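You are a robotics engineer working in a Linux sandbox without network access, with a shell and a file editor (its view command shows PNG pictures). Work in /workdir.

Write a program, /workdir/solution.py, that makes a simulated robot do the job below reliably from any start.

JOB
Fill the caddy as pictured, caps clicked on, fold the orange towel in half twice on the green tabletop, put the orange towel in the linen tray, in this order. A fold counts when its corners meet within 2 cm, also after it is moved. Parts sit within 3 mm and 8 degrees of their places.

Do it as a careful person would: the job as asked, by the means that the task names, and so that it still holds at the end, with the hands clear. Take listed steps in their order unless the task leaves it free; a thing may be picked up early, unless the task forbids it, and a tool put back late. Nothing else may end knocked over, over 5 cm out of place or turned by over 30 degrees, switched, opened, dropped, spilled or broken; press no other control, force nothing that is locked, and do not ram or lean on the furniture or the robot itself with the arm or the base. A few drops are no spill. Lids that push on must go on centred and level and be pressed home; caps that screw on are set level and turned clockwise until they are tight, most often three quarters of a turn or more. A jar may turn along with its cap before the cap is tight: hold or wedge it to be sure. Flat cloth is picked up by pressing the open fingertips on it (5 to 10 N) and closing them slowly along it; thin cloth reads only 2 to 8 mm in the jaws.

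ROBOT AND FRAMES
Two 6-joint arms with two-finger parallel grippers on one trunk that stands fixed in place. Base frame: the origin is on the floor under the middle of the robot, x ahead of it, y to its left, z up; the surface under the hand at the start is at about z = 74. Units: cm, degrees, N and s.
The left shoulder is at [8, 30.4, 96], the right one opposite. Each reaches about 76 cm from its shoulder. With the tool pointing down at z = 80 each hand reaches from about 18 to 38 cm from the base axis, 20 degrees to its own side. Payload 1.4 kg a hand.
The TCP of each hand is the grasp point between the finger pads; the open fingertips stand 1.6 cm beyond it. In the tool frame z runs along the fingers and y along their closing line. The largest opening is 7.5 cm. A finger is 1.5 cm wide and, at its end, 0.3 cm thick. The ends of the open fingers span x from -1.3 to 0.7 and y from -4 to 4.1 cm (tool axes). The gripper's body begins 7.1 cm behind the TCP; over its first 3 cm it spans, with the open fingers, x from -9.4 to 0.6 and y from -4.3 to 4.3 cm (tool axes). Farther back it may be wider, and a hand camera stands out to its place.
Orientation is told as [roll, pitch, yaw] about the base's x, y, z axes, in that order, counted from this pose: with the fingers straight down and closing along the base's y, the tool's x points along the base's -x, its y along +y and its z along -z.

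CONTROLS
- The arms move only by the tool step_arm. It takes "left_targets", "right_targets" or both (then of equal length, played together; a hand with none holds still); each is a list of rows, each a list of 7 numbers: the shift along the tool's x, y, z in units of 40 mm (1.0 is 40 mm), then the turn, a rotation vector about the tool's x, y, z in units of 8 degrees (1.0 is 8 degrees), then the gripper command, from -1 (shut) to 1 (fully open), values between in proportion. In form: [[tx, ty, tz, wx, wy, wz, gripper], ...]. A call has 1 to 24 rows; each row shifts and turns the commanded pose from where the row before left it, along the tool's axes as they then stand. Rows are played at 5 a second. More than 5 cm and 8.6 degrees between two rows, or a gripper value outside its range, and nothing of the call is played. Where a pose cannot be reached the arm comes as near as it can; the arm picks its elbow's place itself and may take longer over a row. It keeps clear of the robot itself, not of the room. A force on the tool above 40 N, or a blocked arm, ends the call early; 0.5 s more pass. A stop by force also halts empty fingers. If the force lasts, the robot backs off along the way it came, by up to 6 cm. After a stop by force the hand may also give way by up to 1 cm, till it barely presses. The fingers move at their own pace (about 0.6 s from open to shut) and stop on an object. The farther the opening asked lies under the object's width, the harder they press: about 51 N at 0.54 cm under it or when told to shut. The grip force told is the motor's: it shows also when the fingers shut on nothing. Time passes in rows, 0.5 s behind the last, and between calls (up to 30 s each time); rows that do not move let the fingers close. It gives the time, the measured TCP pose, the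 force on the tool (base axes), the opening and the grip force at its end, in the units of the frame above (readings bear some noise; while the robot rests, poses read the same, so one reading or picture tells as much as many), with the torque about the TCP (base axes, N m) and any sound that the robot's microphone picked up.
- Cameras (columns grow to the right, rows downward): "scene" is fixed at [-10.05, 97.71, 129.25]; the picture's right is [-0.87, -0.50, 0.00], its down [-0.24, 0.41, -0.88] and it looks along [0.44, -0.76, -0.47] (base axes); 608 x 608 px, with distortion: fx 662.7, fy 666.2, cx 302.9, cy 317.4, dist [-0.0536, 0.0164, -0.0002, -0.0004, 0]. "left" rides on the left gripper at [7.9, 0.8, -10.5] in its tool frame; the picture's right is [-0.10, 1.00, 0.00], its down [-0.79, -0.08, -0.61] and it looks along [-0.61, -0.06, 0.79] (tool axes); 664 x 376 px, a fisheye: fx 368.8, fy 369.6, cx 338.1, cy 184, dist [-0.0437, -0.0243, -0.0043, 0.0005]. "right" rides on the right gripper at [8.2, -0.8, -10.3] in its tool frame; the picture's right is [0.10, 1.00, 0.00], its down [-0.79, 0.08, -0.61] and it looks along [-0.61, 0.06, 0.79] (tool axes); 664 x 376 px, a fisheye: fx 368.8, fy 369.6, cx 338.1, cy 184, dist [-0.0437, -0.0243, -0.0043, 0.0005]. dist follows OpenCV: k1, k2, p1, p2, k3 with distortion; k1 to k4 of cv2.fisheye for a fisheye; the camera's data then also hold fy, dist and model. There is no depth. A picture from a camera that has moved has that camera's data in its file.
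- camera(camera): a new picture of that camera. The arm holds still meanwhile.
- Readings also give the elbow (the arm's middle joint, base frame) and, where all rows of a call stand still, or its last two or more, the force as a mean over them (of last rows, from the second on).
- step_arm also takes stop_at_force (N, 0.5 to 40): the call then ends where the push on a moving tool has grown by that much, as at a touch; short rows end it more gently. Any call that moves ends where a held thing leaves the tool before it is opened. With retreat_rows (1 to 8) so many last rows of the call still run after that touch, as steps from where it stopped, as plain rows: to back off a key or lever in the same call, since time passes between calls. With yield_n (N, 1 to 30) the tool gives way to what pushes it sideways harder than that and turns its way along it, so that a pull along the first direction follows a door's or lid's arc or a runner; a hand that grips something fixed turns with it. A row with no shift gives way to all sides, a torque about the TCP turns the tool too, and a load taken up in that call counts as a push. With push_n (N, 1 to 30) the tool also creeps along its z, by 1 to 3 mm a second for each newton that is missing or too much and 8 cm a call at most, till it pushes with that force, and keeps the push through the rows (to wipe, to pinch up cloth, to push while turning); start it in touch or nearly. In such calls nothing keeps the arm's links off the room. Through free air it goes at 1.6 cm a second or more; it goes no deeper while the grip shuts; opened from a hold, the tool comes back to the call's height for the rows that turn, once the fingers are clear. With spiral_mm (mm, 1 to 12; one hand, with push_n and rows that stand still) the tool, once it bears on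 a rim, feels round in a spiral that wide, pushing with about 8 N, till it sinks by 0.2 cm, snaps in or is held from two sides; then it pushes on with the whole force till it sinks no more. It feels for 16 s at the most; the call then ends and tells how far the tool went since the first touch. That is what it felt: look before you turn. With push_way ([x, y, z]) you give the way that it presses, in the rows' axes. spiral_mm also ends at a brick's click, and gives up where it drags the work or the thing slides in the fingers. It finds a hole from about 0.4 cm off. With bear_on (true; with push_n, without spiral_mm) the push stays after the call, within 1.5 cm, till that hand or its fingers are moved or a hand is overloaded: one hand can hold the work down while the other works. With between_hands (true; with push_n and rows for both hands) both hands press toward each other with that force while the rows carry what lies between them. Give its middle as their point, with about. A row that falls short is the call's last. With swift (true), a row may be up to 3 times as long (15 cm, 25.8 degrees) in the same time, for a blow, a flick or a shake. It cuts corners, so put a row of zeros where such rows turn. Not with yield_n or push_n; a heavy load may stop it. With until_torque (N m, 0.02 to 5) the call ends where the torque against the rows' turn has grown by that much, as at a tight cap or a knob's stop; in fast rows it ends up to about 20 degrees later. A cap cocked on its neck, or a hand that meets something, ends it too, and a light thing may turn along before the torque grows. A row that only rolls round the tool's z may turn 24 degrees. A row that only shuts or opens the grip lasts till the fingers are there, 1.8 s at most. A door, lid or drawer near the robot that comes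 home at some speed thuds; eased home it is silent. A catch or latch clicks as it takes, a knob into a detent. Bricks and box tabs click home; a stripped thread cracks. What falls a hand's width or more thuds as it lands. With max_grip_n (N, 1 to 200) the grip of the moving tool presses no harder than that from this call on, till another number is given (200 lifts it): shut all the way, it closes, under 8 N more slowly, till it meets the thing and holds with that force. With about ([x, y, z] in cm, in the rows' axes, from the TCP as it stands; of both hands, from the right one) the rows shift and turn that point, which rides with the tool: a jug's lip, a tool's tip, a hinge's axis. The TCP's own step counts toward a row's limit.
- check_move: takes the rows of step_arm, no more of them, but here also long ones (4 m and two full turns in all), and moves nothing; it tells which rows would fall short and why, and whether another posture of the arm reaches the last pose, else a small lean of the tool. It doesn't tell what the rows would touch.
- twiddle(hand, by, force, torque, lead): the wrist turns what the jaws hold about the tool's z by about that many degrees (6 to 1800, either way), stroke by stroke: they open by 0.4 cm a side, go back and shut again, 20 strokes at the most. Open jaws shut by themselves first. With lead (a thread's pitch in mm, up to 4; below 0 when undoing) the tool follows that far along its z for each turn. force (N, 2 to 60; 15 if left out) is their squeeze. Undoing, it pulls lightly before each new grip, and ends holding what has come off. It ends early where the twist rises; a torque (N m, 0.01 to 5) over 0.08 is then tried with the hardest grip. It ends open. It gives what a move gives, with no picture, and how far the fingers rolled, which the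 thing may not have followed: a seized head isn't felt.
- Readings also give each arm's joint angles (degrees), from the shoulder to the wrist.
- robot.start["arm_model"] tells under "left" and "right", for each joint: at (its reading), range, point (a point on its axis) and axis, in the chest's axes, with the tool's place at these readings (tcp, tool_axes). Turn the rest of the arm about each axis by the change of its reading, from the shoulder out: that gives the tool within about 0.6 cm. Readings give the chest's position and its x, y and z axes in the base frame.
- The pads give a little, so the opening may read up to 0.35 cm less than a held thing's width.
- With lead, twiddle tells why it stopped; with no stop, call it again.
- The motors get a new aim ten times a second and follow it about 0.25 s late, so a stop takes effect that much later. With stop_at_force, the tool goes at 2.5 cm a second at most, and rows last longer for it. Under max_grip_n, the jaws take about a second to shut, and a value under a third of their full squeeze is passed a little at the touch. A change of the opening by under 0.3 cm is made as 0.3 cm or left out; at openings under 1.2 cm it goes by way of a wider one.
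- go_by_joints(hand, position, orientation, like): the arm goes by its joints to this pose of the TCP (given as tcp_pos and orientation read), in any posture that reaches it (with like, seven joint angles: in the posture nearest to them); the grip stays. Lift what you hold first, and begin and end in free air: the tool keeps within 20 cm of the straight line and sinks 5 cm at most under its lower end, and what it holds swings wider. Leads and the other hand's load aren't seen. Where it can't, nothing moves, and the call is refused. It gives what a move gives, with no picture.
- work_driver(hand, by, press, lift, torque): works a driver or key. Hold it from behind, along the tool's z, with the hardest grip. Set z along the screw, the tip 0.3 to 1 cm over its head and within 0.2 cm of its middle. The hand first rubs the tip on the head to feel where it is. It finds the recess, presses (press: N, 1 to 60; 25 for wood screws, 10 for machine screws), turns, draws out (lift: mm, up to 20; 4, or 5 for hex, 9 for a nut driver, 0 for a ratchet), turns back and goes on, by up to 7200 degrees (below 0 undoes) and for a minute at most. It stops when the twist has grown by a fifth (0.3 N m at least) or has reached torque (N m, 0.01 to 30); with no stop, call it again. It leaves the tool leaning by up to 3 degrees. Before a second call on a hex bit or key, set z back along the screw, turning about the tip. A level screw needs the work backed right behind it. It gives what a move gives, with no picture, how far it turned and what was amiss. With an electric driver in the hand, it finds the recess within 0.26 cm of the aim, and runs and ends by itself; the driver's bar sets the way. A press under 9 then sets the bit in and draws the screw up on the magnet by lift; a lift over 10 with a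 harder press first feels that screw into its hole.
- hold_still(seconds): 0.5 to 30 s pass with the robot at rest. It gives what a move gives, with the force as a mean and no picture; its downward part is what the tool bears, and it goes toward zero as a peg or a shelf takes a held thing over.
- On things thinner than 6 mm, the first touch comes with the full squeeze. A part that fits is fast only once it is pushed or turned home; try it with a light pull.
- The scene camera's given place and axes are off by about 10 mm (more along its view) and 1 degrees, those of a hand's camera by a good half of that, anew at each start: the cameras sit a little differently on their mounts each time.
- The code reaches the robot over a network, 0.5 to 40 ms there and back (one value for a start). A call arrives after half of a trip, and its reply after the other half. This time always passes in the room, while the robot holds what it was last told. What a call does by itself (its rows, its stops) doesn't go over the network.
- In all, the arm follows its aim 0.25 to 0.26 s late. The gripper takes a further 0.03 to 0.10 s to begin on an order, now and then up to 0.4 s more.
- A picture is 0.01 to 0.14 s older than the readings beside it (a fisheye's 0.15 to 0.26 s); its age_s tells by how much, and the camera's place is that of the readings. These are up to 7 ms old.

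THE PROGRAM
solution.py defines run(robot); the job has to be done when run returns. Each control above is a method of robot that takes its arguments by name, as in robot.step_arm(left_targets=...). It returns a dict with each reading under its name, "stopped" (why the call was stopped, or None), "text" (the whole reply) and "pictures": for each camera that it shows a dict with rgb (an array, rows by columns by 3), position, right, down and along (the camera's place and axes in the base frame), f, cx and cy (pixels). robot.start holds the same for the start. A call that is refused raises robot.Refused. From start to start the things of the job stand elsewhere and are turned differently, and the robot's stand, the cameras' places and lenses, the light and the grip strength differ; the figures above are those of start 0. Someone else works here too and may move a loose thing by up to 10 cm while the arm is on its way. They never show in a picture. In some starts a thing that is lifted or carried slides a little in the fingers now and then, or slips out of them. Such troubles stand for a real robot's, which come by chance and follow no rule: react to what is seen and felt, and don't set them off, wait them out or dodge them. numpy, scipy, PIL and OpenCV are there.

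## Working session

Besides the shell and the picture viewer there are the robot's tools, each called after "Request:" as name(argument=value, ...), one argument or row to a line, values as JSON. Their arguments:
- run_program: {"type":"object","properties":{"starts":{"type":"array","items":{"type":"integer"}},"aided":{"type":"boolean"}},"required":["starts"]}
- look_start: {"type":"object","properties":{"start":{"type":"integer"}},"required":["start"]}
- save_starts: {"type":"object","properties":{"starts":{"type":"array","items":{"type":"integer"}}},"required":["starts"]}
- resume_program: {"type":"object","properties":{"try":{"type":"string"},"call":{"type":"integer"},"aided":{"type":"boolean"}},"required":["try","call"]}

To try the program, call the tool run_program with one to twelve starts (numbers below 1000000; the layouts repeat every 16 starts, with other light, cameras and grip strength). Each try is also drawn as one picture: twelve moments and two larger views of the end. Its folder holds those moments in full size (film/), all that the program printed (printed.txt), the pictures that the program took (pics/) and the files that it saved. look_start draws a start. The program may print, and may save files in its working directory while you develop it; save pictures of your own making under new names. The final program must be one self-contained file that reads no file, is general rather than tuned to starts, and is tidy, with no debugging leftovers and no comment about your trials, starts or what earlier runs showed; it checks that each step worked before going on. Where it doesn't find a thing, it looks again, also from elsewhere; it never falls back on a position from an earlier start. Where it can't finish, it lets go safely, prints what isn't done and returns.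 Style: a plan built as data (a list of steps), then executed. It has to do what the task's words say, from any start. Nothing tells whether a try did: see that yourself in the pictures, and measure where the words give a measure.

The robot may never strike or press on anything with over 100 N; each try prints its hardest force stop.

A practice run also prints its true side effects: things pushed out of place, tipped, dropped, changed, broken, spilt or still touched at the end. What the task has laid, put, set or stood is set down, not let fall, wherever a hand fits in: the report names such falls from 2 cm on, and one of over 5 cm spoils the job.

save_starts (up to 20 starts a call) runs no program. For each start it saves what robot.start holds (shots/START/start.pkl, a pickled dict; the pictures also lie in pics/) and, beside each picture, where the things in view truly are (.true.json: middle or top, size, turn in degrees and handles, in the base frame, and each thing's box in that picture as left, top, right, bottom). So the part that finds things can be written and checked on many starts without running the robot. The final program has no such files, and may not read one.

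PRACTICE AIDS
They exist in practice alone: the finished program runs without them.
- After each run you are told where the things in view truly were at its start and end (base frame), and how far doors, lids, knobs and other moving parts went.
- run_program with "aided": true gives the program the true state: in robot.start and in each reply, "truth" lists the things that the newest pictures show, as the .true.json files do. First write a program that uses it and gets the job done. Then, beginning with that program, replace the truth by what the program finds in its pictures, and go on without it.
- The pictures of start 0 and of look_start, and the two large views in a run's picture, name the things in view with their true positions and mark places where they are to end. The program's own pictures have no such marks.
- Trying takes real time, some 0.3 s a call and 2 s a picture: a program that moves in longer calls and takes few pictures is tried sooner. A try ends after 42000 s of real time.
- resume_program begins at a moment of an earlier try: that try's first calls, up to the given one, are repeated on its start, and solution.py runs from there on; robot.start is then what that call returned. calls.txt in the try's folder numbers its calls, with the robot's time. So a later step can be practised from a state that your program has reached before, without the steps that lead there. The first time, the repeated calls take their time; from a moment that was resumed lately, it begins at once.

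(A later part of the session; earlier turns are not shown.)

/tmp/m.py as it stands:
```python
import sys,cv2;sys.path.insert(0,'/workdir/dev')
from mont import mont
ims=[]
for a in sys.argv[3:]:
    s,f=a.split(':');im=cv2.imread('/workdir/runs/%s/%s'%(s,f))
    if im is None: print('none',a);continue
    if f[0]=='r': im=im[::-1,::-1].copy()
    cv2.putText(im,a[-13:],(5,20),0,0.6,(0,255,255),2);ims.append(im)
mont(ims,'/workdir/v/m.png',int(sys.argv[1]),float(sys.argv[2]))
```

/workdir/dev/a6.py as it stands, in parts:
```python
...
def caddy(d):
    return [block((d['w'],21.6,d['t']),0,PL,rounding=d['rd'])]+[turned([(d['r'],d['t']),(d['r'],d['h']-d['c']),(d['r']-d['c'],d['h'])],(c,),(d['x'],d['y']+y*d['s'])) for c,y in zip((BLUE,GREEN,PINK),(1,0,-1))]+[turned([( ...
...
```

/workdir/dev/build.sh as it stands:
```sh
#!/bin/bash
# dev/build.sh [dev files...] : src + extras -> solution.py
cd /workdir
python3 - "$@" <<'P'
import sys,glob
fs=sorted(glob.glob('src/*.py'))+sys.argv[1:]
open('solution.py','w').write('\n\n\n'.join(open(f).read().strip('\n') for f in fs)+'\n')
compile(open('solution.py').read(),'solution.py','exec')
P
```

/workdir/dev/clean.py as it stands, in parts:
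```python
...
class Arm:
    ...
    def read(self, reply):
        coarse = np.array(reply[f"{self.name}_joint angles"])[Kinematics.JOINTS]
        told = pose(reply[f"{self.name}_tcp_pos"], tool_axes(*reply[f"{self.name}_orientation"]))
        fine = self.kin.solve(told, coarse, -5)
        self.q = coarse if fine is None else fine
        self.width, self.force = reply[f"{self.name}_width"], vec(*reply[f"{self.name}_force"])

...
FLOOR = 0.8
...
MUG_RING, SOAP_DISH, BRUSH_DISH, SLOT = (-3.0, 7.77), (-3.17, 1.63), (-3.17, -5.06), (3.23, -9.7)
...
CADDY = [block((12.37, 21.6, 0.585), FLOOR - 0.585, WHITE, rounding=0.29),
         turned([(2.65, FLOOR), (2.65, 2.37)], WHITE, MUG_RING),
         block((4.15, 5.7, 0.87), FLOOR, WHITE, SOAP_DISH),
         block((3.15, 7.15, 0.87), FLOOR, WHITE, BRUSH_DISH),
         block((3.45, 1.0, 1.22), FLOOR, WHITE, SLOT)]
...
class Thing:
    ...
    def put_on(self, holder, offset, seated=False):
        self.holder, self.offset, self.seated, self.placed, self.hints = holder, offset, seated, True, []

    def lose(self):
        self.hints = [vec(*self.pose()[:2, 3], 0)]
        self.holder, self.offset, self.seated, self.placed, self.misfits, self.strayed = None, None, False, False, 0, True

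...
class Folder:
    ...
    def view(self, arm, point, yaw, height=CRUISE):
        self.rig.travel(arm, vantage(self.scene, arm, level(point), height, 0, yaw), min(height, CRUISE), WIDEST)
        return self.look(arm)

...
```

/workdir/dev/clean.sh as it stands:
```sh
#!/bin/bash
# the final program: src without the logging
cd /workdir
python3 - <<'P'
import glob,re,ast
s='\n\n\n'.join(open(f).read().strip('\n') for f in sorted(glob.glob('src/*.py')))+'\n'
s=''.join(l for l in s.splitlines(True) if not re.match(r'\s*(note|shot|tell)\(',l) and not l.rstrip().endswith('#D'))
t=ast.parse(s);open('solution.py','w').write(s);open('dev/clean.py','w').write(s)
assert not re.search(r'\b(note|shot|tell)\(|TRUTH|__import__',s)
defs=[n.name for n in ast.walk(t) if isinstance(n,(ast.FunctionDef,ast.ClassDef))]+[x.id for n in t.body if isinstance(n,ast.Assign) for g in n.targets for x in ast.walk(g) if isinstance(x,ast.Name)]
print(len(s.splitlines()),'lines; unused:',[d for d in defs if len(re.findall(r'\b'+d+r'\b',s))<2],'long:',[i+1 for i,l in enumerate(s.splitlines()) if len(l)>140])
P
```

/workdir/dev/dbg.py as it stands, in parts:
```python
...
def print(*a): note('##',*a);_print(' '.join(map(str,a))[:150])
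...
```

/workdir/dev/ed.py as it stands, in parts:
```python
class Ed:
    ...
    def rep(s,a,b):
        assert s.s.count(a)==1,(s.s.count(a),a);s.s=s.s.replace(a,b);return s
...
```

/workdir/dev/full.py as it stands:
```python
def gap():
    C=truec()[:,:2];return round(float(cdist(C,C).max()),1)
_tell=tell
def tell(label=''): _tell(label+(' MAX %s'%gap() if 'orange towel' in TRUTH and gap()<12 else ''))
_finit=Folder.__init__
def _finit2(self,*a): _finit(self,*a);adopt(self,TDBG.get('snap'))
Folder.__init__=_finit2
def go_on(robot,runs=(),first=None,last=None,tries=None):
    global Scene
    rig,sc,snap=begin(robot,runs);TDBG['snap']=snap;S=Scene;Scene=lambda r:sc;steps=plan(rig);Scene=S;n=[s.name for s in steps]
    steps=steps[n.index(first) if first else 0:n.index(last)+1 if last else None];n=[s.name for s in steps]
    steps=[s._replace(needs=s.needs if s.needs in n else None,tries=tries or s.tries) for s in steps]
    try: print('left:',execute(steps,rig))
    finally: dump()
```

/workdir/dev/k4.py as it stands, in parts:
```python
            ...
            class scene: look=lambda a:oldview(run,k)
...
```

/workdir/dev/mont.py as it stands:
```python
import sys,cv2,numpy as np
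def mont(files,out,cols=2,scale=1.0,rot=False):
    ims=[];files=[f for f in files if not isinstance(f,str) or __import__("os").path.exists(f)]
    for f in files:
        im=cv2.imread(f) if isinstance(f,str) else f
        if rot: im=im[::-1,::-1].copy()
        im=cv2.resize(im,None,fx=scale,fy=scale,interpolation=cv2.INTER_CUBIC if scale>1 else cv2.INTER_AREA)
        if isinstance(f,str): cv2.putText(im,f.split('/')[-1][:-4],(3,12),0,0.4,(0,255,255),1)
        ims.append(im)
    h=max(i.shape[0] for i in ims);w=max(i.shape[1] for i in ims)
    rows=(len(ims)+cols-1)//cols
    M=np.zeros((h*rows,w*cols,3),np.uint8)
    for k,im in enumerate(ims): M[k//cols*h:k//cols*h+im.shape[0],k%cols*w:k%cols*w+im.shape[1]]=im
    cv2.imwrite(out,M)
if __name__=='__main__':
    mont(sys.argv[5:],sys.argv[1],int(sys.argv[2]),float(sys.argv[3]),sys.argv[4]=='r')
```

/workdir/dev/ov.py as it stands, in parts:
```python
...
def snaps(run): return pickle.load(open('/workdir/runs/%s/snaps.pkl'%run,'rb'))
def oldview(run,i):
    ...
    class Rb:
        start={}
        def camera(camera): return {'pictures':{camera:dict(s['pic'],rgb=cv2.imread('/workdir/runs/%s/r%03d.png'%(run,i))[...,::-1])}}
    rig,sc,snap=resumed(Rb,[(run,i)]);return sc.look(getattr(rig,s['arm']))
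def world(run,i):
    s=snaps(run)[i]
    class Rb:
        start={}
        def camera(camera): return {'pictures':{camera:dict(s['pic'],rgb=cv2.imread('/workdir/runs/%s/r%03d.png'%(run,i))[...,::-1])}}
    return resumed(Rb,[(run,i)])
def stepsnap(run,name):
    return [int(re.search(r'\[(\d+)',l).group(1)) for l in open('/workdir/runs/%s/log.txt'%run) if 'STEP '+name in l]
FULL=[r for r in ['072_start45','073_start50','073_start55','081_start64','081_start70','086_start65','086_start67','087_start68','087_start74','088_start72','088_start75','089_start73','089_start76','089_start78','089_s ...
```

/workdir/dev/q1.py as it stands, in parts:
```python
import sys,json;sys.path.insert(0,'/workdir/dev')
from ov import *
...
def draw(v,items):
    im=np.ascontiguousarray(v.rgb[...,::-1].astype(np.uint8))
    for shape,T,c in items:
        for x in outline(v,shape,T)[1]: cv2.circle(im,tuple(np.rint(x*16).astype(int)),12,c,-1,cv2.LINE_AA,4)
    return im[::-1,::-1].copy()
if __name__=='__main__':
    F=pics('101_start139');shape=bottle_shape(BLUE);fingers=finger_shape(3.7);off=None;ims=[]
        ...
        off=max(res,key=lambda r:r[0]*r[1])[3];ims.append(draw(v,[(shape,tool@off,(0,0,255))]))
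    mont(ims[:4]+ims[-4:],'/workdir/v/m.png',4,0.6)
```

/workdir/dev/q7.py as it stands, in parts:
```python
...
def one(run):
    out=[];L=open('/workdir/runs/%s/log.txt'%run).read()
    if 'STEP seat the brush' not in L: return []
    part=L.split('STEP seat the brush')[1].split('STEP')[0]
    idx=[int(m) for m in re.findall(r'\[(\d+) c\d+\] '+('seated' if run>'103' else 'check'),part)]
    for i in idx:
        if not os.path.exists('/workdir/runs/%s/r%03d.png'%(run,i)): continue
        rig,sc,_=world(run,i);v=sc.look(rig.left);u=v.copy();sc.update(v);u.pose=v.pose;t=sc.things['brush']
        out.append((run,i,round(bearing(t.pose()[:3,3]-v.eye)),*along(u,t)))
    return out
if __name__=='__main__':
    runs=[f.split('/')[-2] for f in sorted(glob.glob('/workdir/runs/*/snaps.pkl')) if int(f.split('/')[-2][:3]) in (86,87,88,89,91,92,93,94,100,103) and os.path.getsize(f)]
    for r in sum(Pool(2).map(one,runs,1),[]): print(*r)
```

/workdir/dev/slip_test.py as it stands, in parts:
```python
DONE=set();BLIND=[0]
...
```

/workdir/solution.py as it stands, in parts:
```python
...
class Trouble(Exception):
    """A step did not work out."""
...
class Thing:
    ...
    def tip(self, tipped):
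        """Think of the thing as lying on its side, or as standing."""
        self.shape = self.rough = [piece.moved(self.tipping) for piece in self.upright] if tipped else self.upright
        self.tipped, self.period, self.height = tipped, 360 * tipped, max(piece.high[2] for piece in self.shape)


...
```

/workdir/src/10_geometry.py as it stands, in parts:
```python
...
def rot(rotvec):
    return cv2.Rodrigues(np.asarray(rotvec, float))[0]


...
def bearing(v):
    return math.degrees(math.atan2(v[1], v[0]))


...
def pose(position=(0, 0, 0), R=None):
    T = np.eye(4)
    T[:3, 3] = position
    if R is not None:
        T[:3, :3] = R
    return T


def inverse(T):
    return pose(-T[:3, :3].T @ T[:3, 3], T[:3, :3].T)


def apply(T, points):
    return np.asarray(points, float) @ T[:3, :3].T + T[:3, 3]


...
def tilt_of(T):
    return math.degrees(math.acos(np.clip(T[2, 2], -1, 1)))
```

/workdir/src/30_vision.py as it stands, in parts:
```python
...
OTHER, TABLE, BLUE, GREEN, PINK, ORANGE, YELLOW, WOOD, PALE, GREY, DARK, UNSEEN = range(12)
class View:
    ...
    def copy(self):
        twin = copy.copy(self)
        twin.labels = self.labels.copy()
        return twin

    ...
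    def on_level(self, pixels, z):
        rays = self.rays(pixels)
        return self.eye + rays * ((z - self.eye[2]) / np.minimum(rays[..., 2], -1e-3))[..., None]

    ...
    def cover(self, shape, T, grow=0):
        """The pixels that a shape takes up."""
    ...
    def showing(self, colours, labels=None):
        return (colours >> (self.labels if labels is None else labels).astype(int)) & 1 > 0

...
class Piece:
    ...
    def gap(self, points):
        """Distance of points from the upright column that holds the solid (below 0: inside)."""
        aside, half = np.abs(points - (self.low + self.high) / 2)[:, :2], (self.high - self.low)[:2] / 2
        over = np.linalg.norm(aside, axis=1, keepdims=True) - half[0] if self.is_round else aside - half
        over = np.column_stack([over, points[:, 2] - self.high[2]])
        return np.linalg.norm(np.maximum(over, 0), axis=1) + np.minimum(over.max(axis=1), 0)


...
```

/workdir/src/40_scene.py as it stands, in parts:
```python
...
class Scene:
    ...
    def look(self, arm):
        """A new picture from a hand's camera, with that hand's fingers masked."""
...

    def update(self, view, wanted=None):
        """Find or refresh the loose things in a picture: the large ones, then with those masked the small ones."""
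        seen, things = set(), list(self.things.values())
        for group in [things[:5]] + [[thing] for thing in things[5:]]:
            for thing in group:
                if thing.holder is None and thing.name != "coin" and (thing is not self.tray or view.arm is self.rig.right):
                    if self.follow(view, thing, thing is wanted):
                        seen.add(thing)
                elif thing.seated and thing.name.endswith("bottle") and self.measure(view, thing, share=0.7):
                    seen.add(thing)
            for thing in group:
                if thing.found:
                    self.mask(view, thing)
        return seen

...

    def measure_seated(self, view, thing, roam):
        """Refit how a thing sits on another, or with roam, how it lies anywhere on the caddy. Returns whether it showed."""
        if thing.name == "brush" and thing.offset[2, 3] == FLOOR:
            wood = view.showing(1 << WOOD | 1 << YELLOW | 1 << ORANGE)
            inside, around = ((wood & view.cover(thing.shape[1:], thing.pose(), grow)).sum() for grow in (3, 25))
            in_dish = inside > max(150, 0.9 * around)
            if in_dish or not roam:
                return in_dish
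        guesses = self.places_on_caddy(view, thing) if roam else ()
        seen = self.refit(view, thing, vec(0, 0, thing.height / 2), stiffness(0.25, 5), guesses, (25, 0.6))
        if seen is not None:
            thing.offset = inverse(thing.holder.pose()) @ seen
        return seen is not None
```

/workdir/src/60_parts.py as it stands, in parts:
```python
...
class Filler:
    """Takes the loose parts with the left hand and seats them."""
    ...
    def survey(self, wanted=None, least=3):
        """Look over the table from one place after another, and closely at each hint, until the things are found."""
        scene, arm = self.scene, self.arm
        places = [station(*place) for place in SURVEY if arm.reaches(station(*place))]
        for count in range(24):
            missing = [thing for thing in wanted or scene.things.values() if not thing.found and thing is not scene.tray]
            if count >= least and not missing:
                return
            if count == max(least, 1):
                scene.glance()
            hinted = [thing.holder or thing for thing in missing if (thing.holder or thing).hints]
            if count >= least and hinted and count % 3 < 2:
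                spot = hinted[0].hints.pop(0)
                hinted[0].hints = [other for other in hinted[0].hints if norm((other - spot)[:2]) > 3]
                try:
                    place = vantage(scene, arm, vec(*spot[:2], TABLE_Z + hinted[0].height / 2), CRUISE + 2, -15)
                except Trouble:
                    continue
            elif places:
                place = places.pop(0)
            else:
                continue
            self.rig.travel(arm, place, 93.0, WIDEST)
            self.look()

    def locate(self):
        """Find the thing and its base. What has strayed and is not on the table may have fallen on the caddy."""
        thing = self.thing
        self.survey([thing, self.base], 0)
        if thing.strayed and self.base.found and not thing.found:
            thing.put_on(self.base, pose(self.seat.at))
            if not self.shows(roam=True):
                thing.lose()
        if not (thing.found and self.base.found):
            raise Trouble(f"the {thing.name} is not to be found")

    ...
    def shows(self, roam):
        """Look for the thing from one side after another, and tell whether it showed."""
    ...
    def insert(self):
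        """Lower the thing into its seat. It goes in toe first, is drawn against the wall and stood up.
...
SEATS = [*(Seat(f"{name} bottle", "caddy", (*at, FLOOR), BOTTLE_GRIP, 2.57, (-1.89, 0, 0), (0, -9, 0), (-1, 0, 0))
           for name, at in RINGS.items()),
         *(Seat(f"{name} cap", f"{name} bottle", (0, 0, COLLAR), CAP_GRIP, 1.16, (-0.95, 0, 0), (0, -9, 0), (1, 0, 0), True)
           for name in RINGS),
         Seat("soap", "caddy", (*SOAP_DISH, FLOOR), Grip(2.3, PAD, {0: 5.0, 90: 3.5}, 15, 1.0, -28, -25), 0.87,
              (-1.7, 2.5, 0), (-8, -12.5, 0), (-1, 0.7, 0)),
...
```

```bash
cd /workdir && cat > /tmp/e.py <<'P'
import sys;sys.path.insert(0,'/workdir/dev')
from ed import Ed
with Ed('src/40_scene.py') as e:
    e.rep('''    def measure_seated(self, view, thing, roam):
        """Refit how a thing sits on another, or with roam, how it lies anywhere on the caddy. Returns whether it showed."""
        if thing.name == "brush" and thing.offset[2, 3] == FLOOR:
            wood = view.showing(1 << WOOD | 1 << YELLOW | 1 << ORANGE)
            inside, around = ((wood & view.cover(thing.shape[1:], thing.pose(), grow)).sum() for grow in (3, 25))
            in_dish = inside > max(150, 0.9 * around)
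            if in_dish or not roam:
                return in_dish
''','''    def measure_in_dish(self, view, brush):
        """Whether the brush's wood shows in its dish. From the front, it may be seen to lie with an end on the rim."""
        offset, seat = brush.offset, pose((*BRUSH_DISH, FLOOR))
        dish = self.caddy.pose() @ seat
        wood = view.showing(1 << WOOD | 1 << YELLOW | 1 << ORANGE) & view.cover(brush.shape[1:], dish, 25)
        solid = np.argwhere(ndimage.binary_opening(wood, np.ones((2, 3))))[:, ::-1]
        if len(solid) > 100 and abs(bearing(-apply(inverse(dish), view.eye))) < 50:
            along = np.percentile(apply(inverse(dish), view.on_level(solid, dish[2, 3] + 1.0))[:, 1], (1, 99)).mean()
            end = np.sign(along) * (abs(along) > 0.32)
            offset = seat @ pose((0, along, 0.43 * abs(end)), rot((math.radians(7.8) * end, 0, 0)))
        showed = (wood & view.cover(brush.shape[1:], self.caddy.pose() @ offset, 3)).sum() > max(150, 0.88 * wood.sum())
        brush.offset = offset if showed else brush.offset
        return showed

    def measure_seated(self, view, thing, roam):
        """Refit how a thing sits on another, or with roam, how it lies anywhere on the caddy. Returns whether it showed."""
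        if thing.name == "brush":
            in_dish = self.measure_in_dish(view, thing)
            if in_dish or not roam:
                return in_dish
''')
    e.rep('''    def update(self, view, wanted=None):''','''    def overlaps_caddy(self, thing):
        """Whether a thing that is thought to stand on the table would stand within the caddy."""
        local = apply(inverse(self.caddy.pose()), thing.pose()[None, :3, 3])
        return thing.found and thing.holder is None and not thing.tipped and CADDY[0].gap(local).min() < 0.5

    def update(self, view, wanted=None):''')
with Ed('src/60_parts.py') as e:
    e.rep('''        if thing.strayed and self.base.found and not thing.found:
            thing.put_on(self.base, pose(self.seat.at))
            if not self.shows(roam=True):
                thing.lose()
''','''        overlaps = self.scene.overlaps_caddy(thing)
        if thing.strayed and self.base.found and (overlaps or not thing.found):
            thing.put_on(self.base, pose(self.seat.at))
            if not self.shows(roam=True):
                thing.lose()
                thing.placed = overlaps
''')
P
python3 /tmp/e.py; grep -n "def gap" -A8 src/30_vision.py src/10_geometry.py; cat > dev/q8.py <<'P'
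import sys;sys.path.insert(0,'/workdir/dev')
import ov
from ov import *
from q1 import draw
from multiprocessing import Pool
def one(run):
    out=[];L=open('/workdir/runs/%s/log.txt'%run).read()
    if 'STEP seat the brush' not in L: return []
    part=L.split('STEP seat the brush')[1].split('STEP')[0];off=None
    for i in [int(m) for m in re.findall(r'\[(\d+) c\d+\] '+('seated' if run>'103' else 'check'),part)]:
        if not os.path.exists('/workdir/runs/%s/r%03d.png'%(run,i)): continue
        rig,sc,_=world(run,i);v=sc.look(rig.left);u=v.copy();sc.update(v);u.pose=v.pose;t=sc.things['brush']
        if off is not None: t.offset=off
        ok=sc.measure_seated(u,t,run>'103');off=t.offset
        out.append((run,i,ok,off[:3,3]-SEATS[7].at,round(tilt_of(off),1)))
    return out
if __name__=='__main__':
    runs=[f.split('/')[-2] for f in sorted(glob.glob('/workdir/runs/*/snaps.pkl')) if int(f.split('/')[-2][:3]) in (86,87,88,89,91,92,93,94,100,103) and os.path.getsize(f)]
    for r in sum(Pool(2).map(one,runs,1),[]):
        if r[0]>'103' or not r[2] or r[4]: print(*r)
    ov.note=lambda *a:print('    ',*a);ims=[]
    for run,k,idx in (('103_start141',8,(94,95,96,97)),('103_start142',8,(94,95,96))):
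      for i in idx:
        rig,sc,_=world(run,i);t=sc.things[SEATS[k].thing];o=sc.overlaps_caddy(t);t.put_on(sc.caddy,pose(SEATS[k].at));v=sc.look(rig.left);u=v.copy();sc.update(v);u.pose=v.pose
        ok=sc.measure_seated(u,t,True);print(run,i,o,ok,t.offset[:3,3]-SEATS[k].at,tilt_of(t.offset));ims.append(draw(u,[(t.shape,t.pose(),(0,0,255))]))
    mont(ims,'/workdir/v/m.png',4,0.6)
P
python3 dev/q8.py
```

```text
src/30_vision.py:184:    def gap(self, points):
src/30_vision.py-185-        """Distance of points from the upright column that holds the solid (below 0: inside)."""
src/30_vision.py-186-        aside, half = np.abs(points - (self.low + self.high) / 2)[:, :2], (self.high - self.low)[:2] / 2
src/30_vision.py-187-        over = np.linalg.norm(aside, axis=1, keepdims=True) - half[0] if self.is_round else aside - half
src/30_vision.py-188-        over = np.column_stack([over, points[:, 2] - self.high[2]])
src/30_vision.py-189-        return np.linalg.norm(np.maximum(over, 0), axis=1) + np.minimum(over.max(axis=1), 0)
src/30_vision.py-190-
src/30_vision.py-191-
src/30_vision.py-192-def turned(profile, colours, at=(0, 0), sides=36):
103_start141 80 True [0.   0.65 0.43] 7.8
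103_start141 81 True [0.   0.65 0.43] 7.8
103_start141 82 False [0.   0.65 0.43] 7.8
103_start141 83 False [0.   0.65 0.43] 7.8
103_start141 88 True [0.   0.54 0.43] 7.8
103_start142 80 True [ 0.   -0.88  0.43] 7.8
103_start142 81 True [ 0.   -0.88  0.43] 7.8
103_start142 82 True [ 0.   -0.88  0.43] 7.8
103_start142 83 True [ 0.   -0.88  0.43] 7.8
103_start142 88 True [ 0.   -0.72  0.43] 7.8
103_start144 68 True [ 0.   -0.8   0.43] 7.8
103_start144 69 True [ 0.   -0.88  0.43] 7.8
103_start144 70 True [ 0.   -0.88  0.43] 7.8
103_start144 71 True [ 0.   -0.88  0.43] 7.8
103_start144 72 True [ 0.   -0.88  0.43] 7.8
103_start144 73 True [ 0.   -0.88  0.43] 7.8
103_start144 74 True [ 0.   -0.88  0.43] 7.8
103_start144 75 True [ 0.   -0.88  0.43] 7.8
103_start144 80 True [ 0.   -0.04  0.  ] 0.0
     resumed 103_start141 94 112.83286090496864
103_start141 94 False True [0.33 0.04 0.56] 3.478734717439188
     resumed 103_start141 95 104.12531968738439
     far fits mug 24 0.43 [(35, 0.65)]
103_start141 95 True True [0.18 0.14 0.44] 13.342273589144112
     resumed 103_start141 96 103.75284092495974
     far fits mug 26 0.48 [(45, 0.79)]
103_start141 96 True True [0.32 0.18 0.53] 16.25991824591677
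     resumed 103_start141 97 101.51564608472923
103_start141 97 True True [0.02 0.2  0.25] 6.562864908504024
     resumed 103_start142 94 110.34427443234198
103_start142 94 False True [-0.04  0.01  0.04] 0.4355289368583889
     resumed 103_start142 95 110.88534078046565
103_start142 95 False True [ 0.05  0.05 -0.06] 0.7581657767018772
     resumed 103_start142 96 109.2501729975747
103_start142 96 True True [-0.03 -0.01 -0.05] 0.13450325147599435
```

```bash
cd /workdir && cat dev/res.py | head -40; cat > dev/slip2.py <<'P'
def run(robot):
    SEATS[:]=[s for s in SEATS if 'cap' not in s.thing];go_on(robot,[('103_start141',69),('103_start142',69)],first='seat the brush',last='seat the mug')
P
dev/build.sh dev/dbg.py dev/res.py dev/tdbg.py dev/full.py dev/slip_test.py dev/slip2.py && sed -i 's/for count in range(24):/for count in range(24 if wanted is None else 5):/' solution.py; sed -n 202,207p runs/103_start141/calls.txt | cut -c1-120; sed -n 188,193p runs/103_start142/calls.txt | cut -c1-120
```

```text
def resumed(robot,runs):
    class F: start=pickle.load(open('/workdir/shots/0/start.pkl','rb'))
    rig=Rig(F);sc=Scene(rig);rig.robot=robot
    name,pic=next(iter((robot.start.get('pictures') or {0:{'position':0}}).items()))
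    allsn=[(norm(vec(*s['pic']['position'])-pic['position']),run,i,s) for run,i in runs for s in [pickle.load(open('/workdir/runs/%s/snaps.pkl'%run,'rb'))[i]]]
    d,run,i,snap=min(allsn,key=lambda e:e[0]);note('resumed',run,i,d)
    n=len(snap['mean']);sc.mean[:n]=snap['mean'];sc.cov[:n,:n]=snap['cov']
    for a in rig.arms: vars(a).update(copy.deepcopy(snap['arms'][a.name]))
    for n,(h,o,pl,se) in snap['things'].items():
        t=sc.things[n];t.holder=None if h is None else sc.things.get(h) or getattr(rig,h);t.offset=o;t.placed=pl;t.seated=se
    if 'bare' in snap: sc.bare=np.unpackbits(snap['bare'])[:sc.bare.size].reshape(sc.bare.shape)>0
    if 'cloth' in snap: sc.cloth=snap['cloth'].astype(float)
    return rig,sc,snap
202 330.4 s step_arm
203 331.9 s step_arm
204 331.9 s camera
205 336.7 s step_arm
206 336.7 s camera
207 339.9 s step_arm
188 335.1 s step_arm
189 337.0 s step_arm
190 337.0 s camera
191 343.7 s step_arm
192 343.7 s camera
193 346.5 s step_arm
```

Request:
resume_program(
  try="103_start141",
  call=204,
)

```text
start 141: the simulator could not run this start; take another
```

Request:
resume_program(
  try="103_start142",
  call=190,
)

```text
start 142: the program crashed; ended at 337 s after 0 calls; force stops 0; side effects: none; picture: runs/105_start142/film.png
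truly, at the start (base frame, cm): shampoo bottle middle [21.0, 9.4, 79.1], turned -25.0 degrees; shower gel bottle middle [34.8, 35.1, 79.1], turned -176.0 degrees; conditioner bottle middle [28.2, 45.8, 79.1], turned 91.0 degrees; tooth mug middle [43.0, 56.7, 77.5], turned -165.0 degrees; guest soap middle [26.1, 33.6, 75.1], turned -32.0 degrees; small nail brush middle [27.0, 23.9, 75.2], turned -105.0 degrees; shower coin middle [27.5, 15.0, 75.8], turned -54.0 degrees; blue bottle cap middle [23.1, 54.5, 75.0], turned 53.0 degrees; green bottle cap middle [27.1, 39.9, 75.0], turned 134.0 degrees; pink bottle cap middle [34.9, 26.1, 75.0], turned 161.0 degrees; orange towel middle [45.5, -6.3, 76.1], its own corners [[43.7, -0.8, 74.2], [54.9, -12.7, 74.3], [48.3, -18.8, 75.2], [37.2, 3.9, 74.3]], 26% lying open; green tabletop top [47.0, -1.0, 74.0], turned 90.0 degrees; kit basket top [42.3, -44.5, 74.4], turned -66.0 degrees; token holder middle [27.7, 15.1, 74.7], turned -54.0 degrees; shower caddy middle [45.0, 36.5, 75.7], turned -90.0 degrees; leaflet middle [67.3, 34.0, 87.3], turned -85.0 degrees
truly, at the end (base frame, cm): shampoo bottle middle [48.2, 43.7, 79.9], turned 32.0 degrees; shower gel bottle middle [48.2, 37.5, 79.9], turned -177.0 degrees; conditioner bottle middle [48.2, 31.4, 79.9], turned 106.0 degrees; tooth mug middle [43.0, 56.7, 77.5], turned -165.0 degrees; guest soap middle [41.8, 38.3, 75.9], turned 90.0 degrees; small nail brush middle [27.0, 23.9, 75.2], turned -105.0 degrees; shower coin middle [27.5, 15.0, 75.8], turned -54.0 degrees; blue bottle cap middle [23.1, 54.5, 75.0], turned 53.0 degrees; green bottle cap middle [27.1, 39.9, 75.0], turned 134.0 degrees; pink bottle cap middle [34.9, 26.1, 75.0], turned 161.0 degrees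; orange towel middle [45.5, -6.3, 76.1], its own corners [[43.7, -0.8, 74.2], [54.9, -12.7, 74.3], [48.3, -18.8, 75.2], [37.2, 3.9, 74.3]], 26% lying open; kit basket top [42.3, -44.5, 74.4], turned -66.0 degrees; shower caddy middle [45.0, 36.5, 75.7], turned -90.0 degrees; token holder middle [27.7, 15.1, 74.7], turned -54.0 degrees; linen tray middle [42.3, -44.5, 76.2], turned -66.0 degrees; leaflet middle [67.3, 34.0, 87.3], turned -85.0 degrees
Traceback (most recent call last):
  File "solution.py", line 3102, in run
    SEATS[:]=[s for s in SEATS if 'cap' not in s.thing];go_on(robot,[('103_start141',69),('103_start142',69)],first='seat the brush',last='seat the mug')
                                                        ~~~~~^^^^^^^^^^^^^^^^^^^^^^^^^^^^^^^^^^^^^^^^^^^^^^^^^^^^^^^^^^^^^^^^^^^^^^^^^^^^^^^^^^^^^^^^^^^^
  File "solution.py", line 3060, in go_on
    rig,sc,snap=begin(robot,runs);TDBG['snap']=snap;S=Scene;Scene=lambda r:sc;steps=plan(rig);Scene=S;n=[s.name for s in steps]
                ~~~~~^^^^^^^^^^^^
  File "solution.py", line 3041, in begin
    close=[(run,i) for run in runs for i,s in enumerate(pickle.load(open('/workdir/runs/%s/snaps.pkl'%run,'rb'))) if norm(vec(*s['pic']['position'])-pic['position'])<0.3]
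                                                                         ~~~~~~~~~~~~~~~~~~~~~~~~~~~~^~~~
TypeError: not all arguments converted during string formatting
```

```bash
cd /workdir && sed -i "s/\[('103_start141',69),('103_start142',69)\]/['103_start142']/" dev/slip2.py && dev/build.sh dev/dbg.py dev/res.py dev/tdbg.py dev/full.py dev/slip_test.py dev/slip2.py && sed -i 's/for count in range(24):/for count in range(24 if wanted is None else 2):/' solution.py; sed -n '/^def begin/,/^def /p' dev/tdbg.py
```

```text
def begin(robot,runs=()):
    """a fresh rig, or the state of the snapshot that the try is resumed from"""
    if len(robot.start.get('pictures') or ())>1:
        rig=Rig(Counted(robot));TDBG['rig']=rig;return rig,Scene(rig),None
    if not robot.start.get('pictures'):
        rig,sc,snap=resumed(robot,[RESUME[:2]]);rig.robot=Counted(robot);TDBG['rig']=rig;TDBG['n']=RESUME[2]
        for a in rig.arms: a.read(robot.start);a.restart(a.q);a.adrift=True;a.opening=a.width
        for a in rig.arms: rig.rise(a,a.pose()[2,3]+3)
        for t in snap['truth']: TRUTH[t['name']]=t
        return rig,sc,snap
    name,pic=next(iter(robot.start['pictures'].items()))
    def unlike(run,i): return np.abs(cv2.imread('/workdir/runs/%s/r%03d.png'%(run,i))[...,::-1].astype(float)-pic['rgb']).mean()
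    close=[(run,i) for run in runs for i,s in enumerate(pickle.load(open('/workdir/runs/%s/snaps.pkl'%run,'rb'))) if norm(vec(*s['pic']['position'])-pic['position'])<0.3]
    rig,sc,snap=resumed(robot,[min(close,key=lambda e:unlike(*e))]);rig.robot=Counted(robot);TDBG['rig']=rig;TDBG['n']=snap.get('call',0)
    for t in snap['truth']: TRUTH[t['name']]=t
    return rig,sc,snap
def adopt(obj,snap):
```

Request:
resume_program(
  try="103_start142",
  call=190,
)

```text
start 142: the program ran to its end; ended at 1120 s after 92 calls; force stops 0; side effects: none; picture: runs/106_start142/film.png
truly, at the start (base frame, cm): shampoo bottle middle [21.0, 9.4, 79.1], turned -25.0 degrees; shower gel bottle middle [34.8, 35.1, 79.1], turned -176.0 degrees; conditioner bottle middle [28.2, 45.8, 79.1], turned 91.0 degrees; tooth mug middle [43.0, 56.7, 77.5], turned -165.0 degrees; guest soap middle [26.1, 33.6, 75.1], turned -32.0 degrees; small nail brush middle [27.0, 23.9, 75.2], turned -105.0 degrees; shower coin middle [27.5, 15.0, 75.8], turned -54.0 degrees; blue bottle cap middle [23.1, 54.5, 75.0], turned 53.0 degrees; green bottle cap middle [27.1, 39.9, 75.0], turned 134.0 degrees; pink bottle cap middle [34.9, 26.1, 75.0], turned 161.0 degrees; orange towel middle [45.5, -6.3, 76.1], its own corners [[43.7, -0.8, 74.2], [54.9, -12.7, 74.3], [48.3, -18.8, 75.2], [37.2, 3.9, 74.3]], 26% lying open; green tabletop top [47.0, -1.0, 74.0], turned 90.0 degrees; kit basket top [42.3, -44.5, 74.4], turned -66.0 degrees; token holder middle [27.7, 15.1, 74.7], turned -54.0 degrees; shower caddy middle [45.0, 36.5, 75.7], turned -90.0 degrees; leaflet middle [67.3, 34.0, 87.3], turned -85.0 degrees
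truly, at the end (base frame, cm): shampoo bottle middle [48.2, 43.7, 79.9], turned 32.0 degrees; shower gel bottle middle [48.2, 37.5, 79.9], turned -177.0 degrees; conditioner bottle middle [48.3, 31.4, 79.9], turned 106.0 degrees; tooth mug middle [42.9, 44.6, 78.9], turned -157.0 degrees; guest soap middle [41.8, 38.3, 75.9], turned 90.0 degrees; small nail brush middle [41.9, 31.5, 76.1], turned -90.0 degrees; shower coin middle [27.5, 15.0, 75.8], turned -54.0 degrees; blue bottle cap middle [23.1, 54.5, 75.0], turned 53.0 degrees; green bottle cap middle [27.1, 39.9, 75.0], turned 134.0 degrees; pink bottle cap middle [34.9, 26.1, 75.0], turned 161.0 degrees; orange towel middle [45.5, -6.3, 76.1], its own corners [[43.7, -0.8, 74.2], [54.9, -12.7, 74.3], [48.3, -18.8, 75.2], [37.2, 3.9, 74.3]], 26% lying open; kit basket top [42.3, -44.5, 74.4], turned -66.0 degrees; shower caddy middle [45.0, 36.5, 75.7], turned -90.0 degrees; linen tray middle [42.3, -44.5, 76.2], turned -66.0 degrees; token holder middle [27.7, 15.1, 74.7], turned -54.0 degrees; leaflet middle [67.3, 34.0, 87.3], turned -85.0 degrees
brush: dropped
mug: dropped
mug: it does not show where it was
mug: it has been moved
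mug: the hand has no room to take it
mug: the hand has no room to take it
mug: the hand has no room to take it
mug: the hand has no room to take it
mug: the hand has no room to take it
mug: the hand has no room to take it
mug: the hand has no room to take it
mug: the hand has no room to take it
mug: the hand has no room to take it
seat the mug: the mug would not go into its place
mug: the hand has no room to take it
mug: the hand has no room to take it
mug: the hand has no room to take it
mug: the hand has no room to take it
mug: the hand has no room to take it
mug: the hand has no room to take it
mug: the hand has no room to take it
mug: the hand has no room to take it
mug: the hand has no room to take it
mug: the hand has no room to take it
mug: the hand has no room to take it
mug: the hand has no room to take it
seat the mug: the mug would not go into its place
left: ['seat the mug']
```

```bash
cd /workdir; awk '/STEP seat the mug/,0' runs/106_start142/log.txt | cut -c1-170 | head -30; grep -n "STEP seat the brush" -A32 runs/106_start142/log.txt | cut -c1-170; sed -n '/    def locate/,/    def stage/p' src/60_parts.py
```

```text
  [15 c234] STEP seat the mug
  [18 c240] took 4.8 0.02 [ -0.68 -20.24  20.1 ] [  0. -20.  10.] [-0.16  0.07 -0.32]
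  [19 c245] held True [-0.1  -0.02  5.09] -23.0
  [19 c245] in hand [-0.09 -0.   -0.12] [-0.47  2.72  0.39]
  [20 c247] held True [-0.1  -0.02  5.11] -22.6
  [20 c247] TEST drop mug [0. 0. 0.]
  [20 c247] ## mug: dropped
  [22 c255] ## mug: it does not show where it was
  [23 c258] ## mug: it has been moved
  [23 c258] ## mug: the hand has no room to take it
  [23 c258] ## mug: the hand has no room to take it
  [23 c258] ## mug: the hand has no room to take it
  [23 c258] ## mug: the hand has no room to take it
  [23 c258] ## mug: the hand has no room to take it
  [23 c258] ## mug: the hand has no room to take it
  [23 c258] ## mug: the hand has no room to take it
  [23 c258] ## mug: the hand has no room to take it
  [23 c258] ## mug: the hand has no room to take it
  [23 c258] ## seat the mug: the mug would not go into its place
  [23 c258] fill:1603 < attempt:2910
  [23 c258] STEP seat the mug
  [23 c258] ## mug: the hand has no room to take it
  [23 c258] ## mug: the hand has no room to take it
  [23 c258] ## mug: the hand has no room to take it
  [23 c258] ## mug: the hand has no room to take it
  [23 c258] ## mug: the hand has no room to take it
  [23 c258] ## mug: the hand has no room to take it
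  [23 c258] ## mug: the hand has no room to take it
  [23 c258] ## mug: the hand has no room to take it
  [23 c258] ## mug: the hand has no room to take it
2:  [-1 c0] STEP seat the brush
3-  [2 c196] took 2.31 1.56 [ -0.64 -30.04  75.52] [ -0.   -30.    89.92] [-0.01  0.05 -0.03]
4-  [3 c201] held True [-0.    0.01  2.3 ] -29.7
5-  [3 c201] in hand [ 0.02 -0.    0.03] [-0.61 -0.39  0.26]
6-  [4 c203] held True [-0.    0.04  2.27] -30.1
7-  [4 c203] TEST drop brush [-0.25  0.81  0.  ]
8-  [4 c203] ## brush: dropped
9-  [7 c214] seated? brush True True [-3.17 -4.48  1.23] 7.8 0
10-  [8 c216] seated? brush True True [-3.17 -4.48  1.23] 7.8 0
11-  [9 c218] seated? brush True True [-3.17 -4.48  1.23] 7.8 0
12-  [10 c220] seated? brush True True [-3.17 -4.48  1.23] 7.8 0
13-  [10 c220] took 2.36 1.8 [ -7.97 -24.69  89.85] [ -8.   -25.    89.92] [ 0.02 -0.03  0.04]
14-  [11 c223] held True [-0.04 -0.06  2.31] -16.8
15-  [11 c223] in hand [-0.09 -0.04  0.01] [-0.33 -0.05 -0.14]
16-  [12 c225] held True [-0.03 -0.04  2.29] -17.5
17-  [13 c227] held True [-0.05 -0.09  2.34] -17.0
18-  [14 c230] far fits brush 0 0.0 []
19-  [14 c230] held False [-0.05 -0.09  2.34] -17.0
20-  [14 c230] peck [0. 0. 0.] seen [ 0.04  0.04 -0.04] 0.1 [-4.5  1.3  1.6]
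21-  [15 c234] seated? brush False True [-3.17 -5.08  0.8 ] 0.0 0
22-  [15 c234] check [-0.   -0.02 -0.  ] 0.0 [1. 0. 0.] False
23-  [15 c234] STEP seat the mug
24-  [18 c240] took 4.8 0.02 [ -0.68 -20.24  20.1 ] [  0. -20.  10.] [-0.16  0.07 -0.32]
25-  [19 c245] held True [-0.1  -0.02  5.09] -23.0
26-  [19 c245] in hand [-0.09 -0.   -0.12] [-0.47  2.72  0.39]
27-  [20 c247] held True [-0.1  -0.02  5.11] -22.6
28-  [20 c247] TEST drop mug [0. 0. 0.]
29-  [20 c247] ## mug: dropped
30-  [22 c255] ## mug: it does not show where it was
31-  [23 c258] ## mug: it has been moved
32-  [23 c258] ## mug: the hand has no room to take it
33-  [23 c258] ## mug: the hand has no room to take it
34-  [23 c258] ## mug: the hand has no room to take it
    def locate(self):
        """Find the thing and its base. What has strayed and is not on the table may have fallen on the caddy."""
        thing = self.thing
        self.survey([thing, self.base], 0)
        overlaps = self.scene.overlaps_caddy(thing)
        if thing.strayed and self.base.found and (overlaps or not thing.found):
            thing.put_on(self.base, pose(self.seat.at))
            if not self.shows(roam=True):
                thing.lose()
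                thing.placed = overlaps
        if not (thing.found and self.base.found):
            raise Trouble(f"the {thing.name} is not to be found")

    def fill(self, seat):
        """Seat a part, starting over when it was moved, has slipped or does not go in."""
        self.seat, self.thing, self.base = seat, self.scene.things[seat.thing], self.scene.things[seat.base]
        if self.base is not self.scene.caddy and not self.base.seated:
            raise Trouble(f"the {self.base.name} is not in its place")
        tried, staged = [], False
        for _ in range(12):
            self.locate()
            try:
                if self.thing.tipped:
                    self.stand_up(tried)
                    continue
                rim = seat.depth * UP
                ways_in = [pose(rim + 3 * UP), self.leant(rim + UP, 1), self.leant(rim - 0.5 * UP, 1)]
                holds = Holds(self.scene, self.arm, self.thing, seat.grip, tried, self.base, ways_in)
                hold = holds.level(self.base.pose() @ pose(seat.at))
                if hold is None or (hold.cost > 3.0 and not staged):
                    staged = True
                    self.stage(tried)
                    continue
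                self.take(hold, tried)
                self.bring()
                self.insert()
                fast = seat.clicks and self.press()
                self.release(self.base, pose(seat.at))
                self.check(fast)
                return
            except Trouble as trouble:
                print(f"{self.thing.name}: {trouble}")
                self.recover()
        raise Trouble(f"the {self.thing.name} would not go into its place")

    def stage(self, tried):
```

```bash
cd /workdir && cat > /tmp/e.py <<'P'
import sys;sys.path.insert(0,'/workdir/dev')
from ed import Ed
with Ed('src/40_scene.py') as e:
    e.rep('"""Whether a thing that is thought to stand on the table would stand within the caddy."""','"""Whether a thing that is thought to be on the table would be within the caddy."""')
    e.rep('thing.holder is None and not thing.tipped and CADDY[0]','thing.holder is None and CADDY[0]')
with Ed('src/60_parts.py') as e:
    e.rep('''            thing.put_on(self.base, pose(self.seat.at))
            if not self.shows(roam=True):
                thing.lose()
                thing.placed = overlaps
''','''            if thing.tipped:
                thing.tip(False)
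            thing.put_on(self.base, pose(self.seat.at))
            if not self.shows(roam=True):
                thing.lose()
            if overlaps:
                self.survey([thing], 0)
''')
P
python3 /tmp/e.py; cat > dev/slip2.py <<'P'
_fill=Filler.fill
def _fill2(self,seat):
    self.scene.things['mug'].strayed=True;DONE.add('mug');_fill(self,seat)
Filler.fill=_fill2
def _nocarry(self,*a): raise Trouble('TEST no carry; tipped %s'%self.thing.tipped)
Filler.carry=_nocarry
def run(robot):
    SEATS[:]=[s for s in SEATS if 'cap' not in s.thing];go_on(robot,['106_start142'],first='seat the mug',last='seat the mug',tries=1)
P
dev/build.sh dev/dbg.py dev/res.py dev/tdbg.py dev/full.py dev/slip_test.py dev/slip2.py && sed -i 's/for count in range(24):/for count in range(24 if wanted is None else 3):/; s/for _ in range(12):\(\s*\)$/&/' solution.py && python3 - <<'P'
s=open('/workdir/solution.py').read();a="        for _ in range(12):\n            self.locate()";assert a in s
open('/workdir/solution.py','w').write(s.replace(a,a.replace('12','4')))
P
tail -22 runs/106_start142/calls.txt; wc -l runs/106_start142/calls.txt; python3 /tmp/m.py 3 0.8 106_start142:o021.jpg 106_start142:o022.jpg 106_start142:o023.jpg
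```

```text
261 531.0 s step_arm
262 561.9 s step_arm
263 592.8 s step_arm
264 623.7 s step_arm
265 654.6 s step_arm
266 685.5 s step_arm
267 716.4 s step_arm
268 747.3 s step_arm
269 748.2 s step_arm
270 779.1 s step_arm
271 810.0 s step_arm
272 841.0 s step_arm
273 871.9 s step_arm
274 902.8 s step_arm
275 933.6 s step_arm
276 964.5 s step_arm
277 995.5 s step_arm
278 1026.3 s step_arm
279 1057.2 s step_arm
280 1088.2 s step_arm
281 1119.1 s step_arm
282 1120.0 s step_arm
282 runs/106_start142/calls.txt
```

View /workdir/v/m.png

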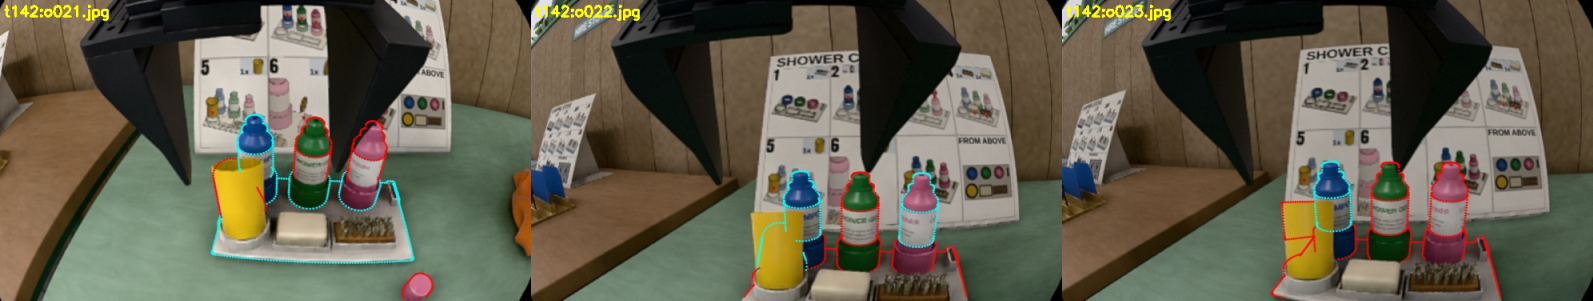

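```bash
cd /workdir && cat > dev/q9.py <<'P'
import sys;sys.path.insert(0,'/workdir/dev')
import ov
from ov import *
for run,i0 in (('106_start142',21),('103_start141',94)):
    rig,sc,_=world(run,i0);t=sc.things['mug'];t.strayed=True
    v=sc.look(rig.left);u=v.copy();sc.update(v);u.pose=v.pose
    print(run,'found',t.found,'tipped',t.tipped,apply(inverse(sc.caddy.pose()),t.pose()[:3,3]),sc.overlaps_caddy(t))
    for i in (i0+1,i0+2):
        r2,s2,_=world(run,i);m=s2.things['mug'];print('  ',i,m.found,apply(inverse(s2.caddy.pose()),m.pose()[:3,3]),s2.overlaps_caddy(m))
    if t.tipped: t.tip(False)
    t.put_on(sc.caddy,pose(SEATS[8].at));ok=sc.measure_seated(u,t,True);print(ok,t.offset[:3,3]-SEATS[8].at,tilt_of(t.offset))
P
python3 dev/q9.py; sed -n 248,258p runs/106_start142/calls.txt
```

```text
106_start142 found True tipped True [-0.17  8.6   0.  ] True
   22 True [-0.17  8.6   0.  ] True
   23 True [-0.17  8.59  0.  ] True
True [-0.3  -0.08  0.89] 20.680422763437374
103_start141 found True tipped True [-0.3   8.43  0.  ] True
   95 True [-0.25  8.42  0.  ] True
   96 True [-0.25  8.42  0.  ] True
True [0.26 0.06 0.55] 4.047126858508777
248 434.2 s step_arm
249 435.5 s step_arm
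250 436.4 s step_arm
251 437.7 s step_arm
252 439.8 s step_arm
253 439.8 s camera
254 453.8 s step_arm
255 453.8 s camera
256 455.8 s step_arm
257 467.1 s step_arm
258 467.1 s camera
```

Request:
resume_program(
  try="106_start142",
  call=253,
)

```text
start 142: the program ran to its end; ended at 483 s after 29 calls; force stops 0; side effects: none; picture: runs/107_start142/film.png
truly, at the start (base frame, cm): shampoo bottle middle [21.0, 9.4, 79.1], turned -25.0 degrees; shower gel bottle middle [34.8, 35.1, 79.1], turned -176.0 degrees; conditioner bottle middle [28.2, 45.8, 79.1], turned 91.0 degrees; tooth mug middle [43.0, 56.7, 77.5], turned -165.0 degrees; guest soap middle [26.1, 33.6, 75.1], turned -32.0 degrees; small nail brush middle [27.0, 23.9, 75.2], turned -105.0 degrees; shower coin middle [27.5, 15.0, 75.8], turned -54.0 degrees; blue bottle cap middle [23.1, 54.5, 75.0], turned 53.0 degrees; green bottle cap middle [27.1, 39.9, 75.0], turned 134.0 degrees; pink bottle cap middle [34.9, 26.1, 75.0], turned 161.0 degrees; orange towel middle [45.5, -6.3, 76.1], its own corners [[43.7, -0.8, 74.2], [54.9, -12.7, 74.3], [48.3, -18.8, 75.2], [37.2, 3.9, 74.3]], 26% lying open; green tabletop top [47.0, -1.0, 74.0], turned 90.0 degrees; kit basket top [42.3, -44.5, 74.4], turned -66.0 degrees; token holder middle [27.7, 15.1, 74.7], turned -54.0 degrees; shower caddy middle [45.0, 36.5, 75.7], turned -90.0 degrees; leaflet middle [67.3, 34.0, 87.3], turned -85.0 degrees
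truly, at the end (base frame, cm): shampoo bottle middle [48.3, 43.7, 79.9], turned 32.0 degrees; shower gel bottle middle [48.2, 37.5, 79.9], turned -177.0 degrees; conditioner bottle middle [48.3, 31.4, 79.9], turned 106.0 degrees; tooth mug middle [42.0, 44.3, 78.3], turned -146.0 degrees; guest soap middle [41.8, 38.3, 75.9], turned 90.0 degrees; small nail brush middle [41.9, 31.5, 76.1], turned -90.0 degrees; shower coin middle [27.5, 15.0, 75.8], turned -54.0 degrees; blue bottle cap middle [23.1, 54.5, 75.0], turned 53.0 degrees; green bottle cap middle [27.1, 39.9, 75.0], turned 134.0 degrees; pink bottle cap middle [34.9, 26.1, 75.0], turned 161.0 degrees; orange towel middle [45.5, -6.3, 76.1], its own corners [[43.7, -0.8, 74.2], [54.9, -12.7, 74.3], [48.3, -18.8, 75.2], [37.2, 3.9, 74.3]], 26% lying open; green tabletop top [47.0, -1.0, 74.0], turned 90.0 degrees; kit basket top [42.3, -44.5, 74.4], turned -66.0 degrees; shower caddy middle [45.0, 36.5, 75.7], turned -90.0 degrees; linen tray middle [42.3, -44.5, 76.2], turned -66.0 degrees; leaflet middle [67.3, 34.0, 87.3], turned -85.0 degrees
mug: it has been moved
left: []
```

```bash
cd /workdir && dev/clean.sh && cp solution.py dev/solution_108.py && python3 -m pyflakes solution.py 2>&1 | head
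grep -n -i "start\b\|trial\|debug\|TEST" solution.py | grep -v "start\b" | head
```

```text
2903 lines; unused: [] long: []
python3.13: No module named pyflakes
162:    STRAIGHTEST = 19.0
167:        self.limits[2, 0] = self.STRAIGHTEST
283:        return q if inside and q[2] >= Kinematics.STRAIGHTEST + 4 * margin else None
1038:        """Start a thing's spot afresh."""
```

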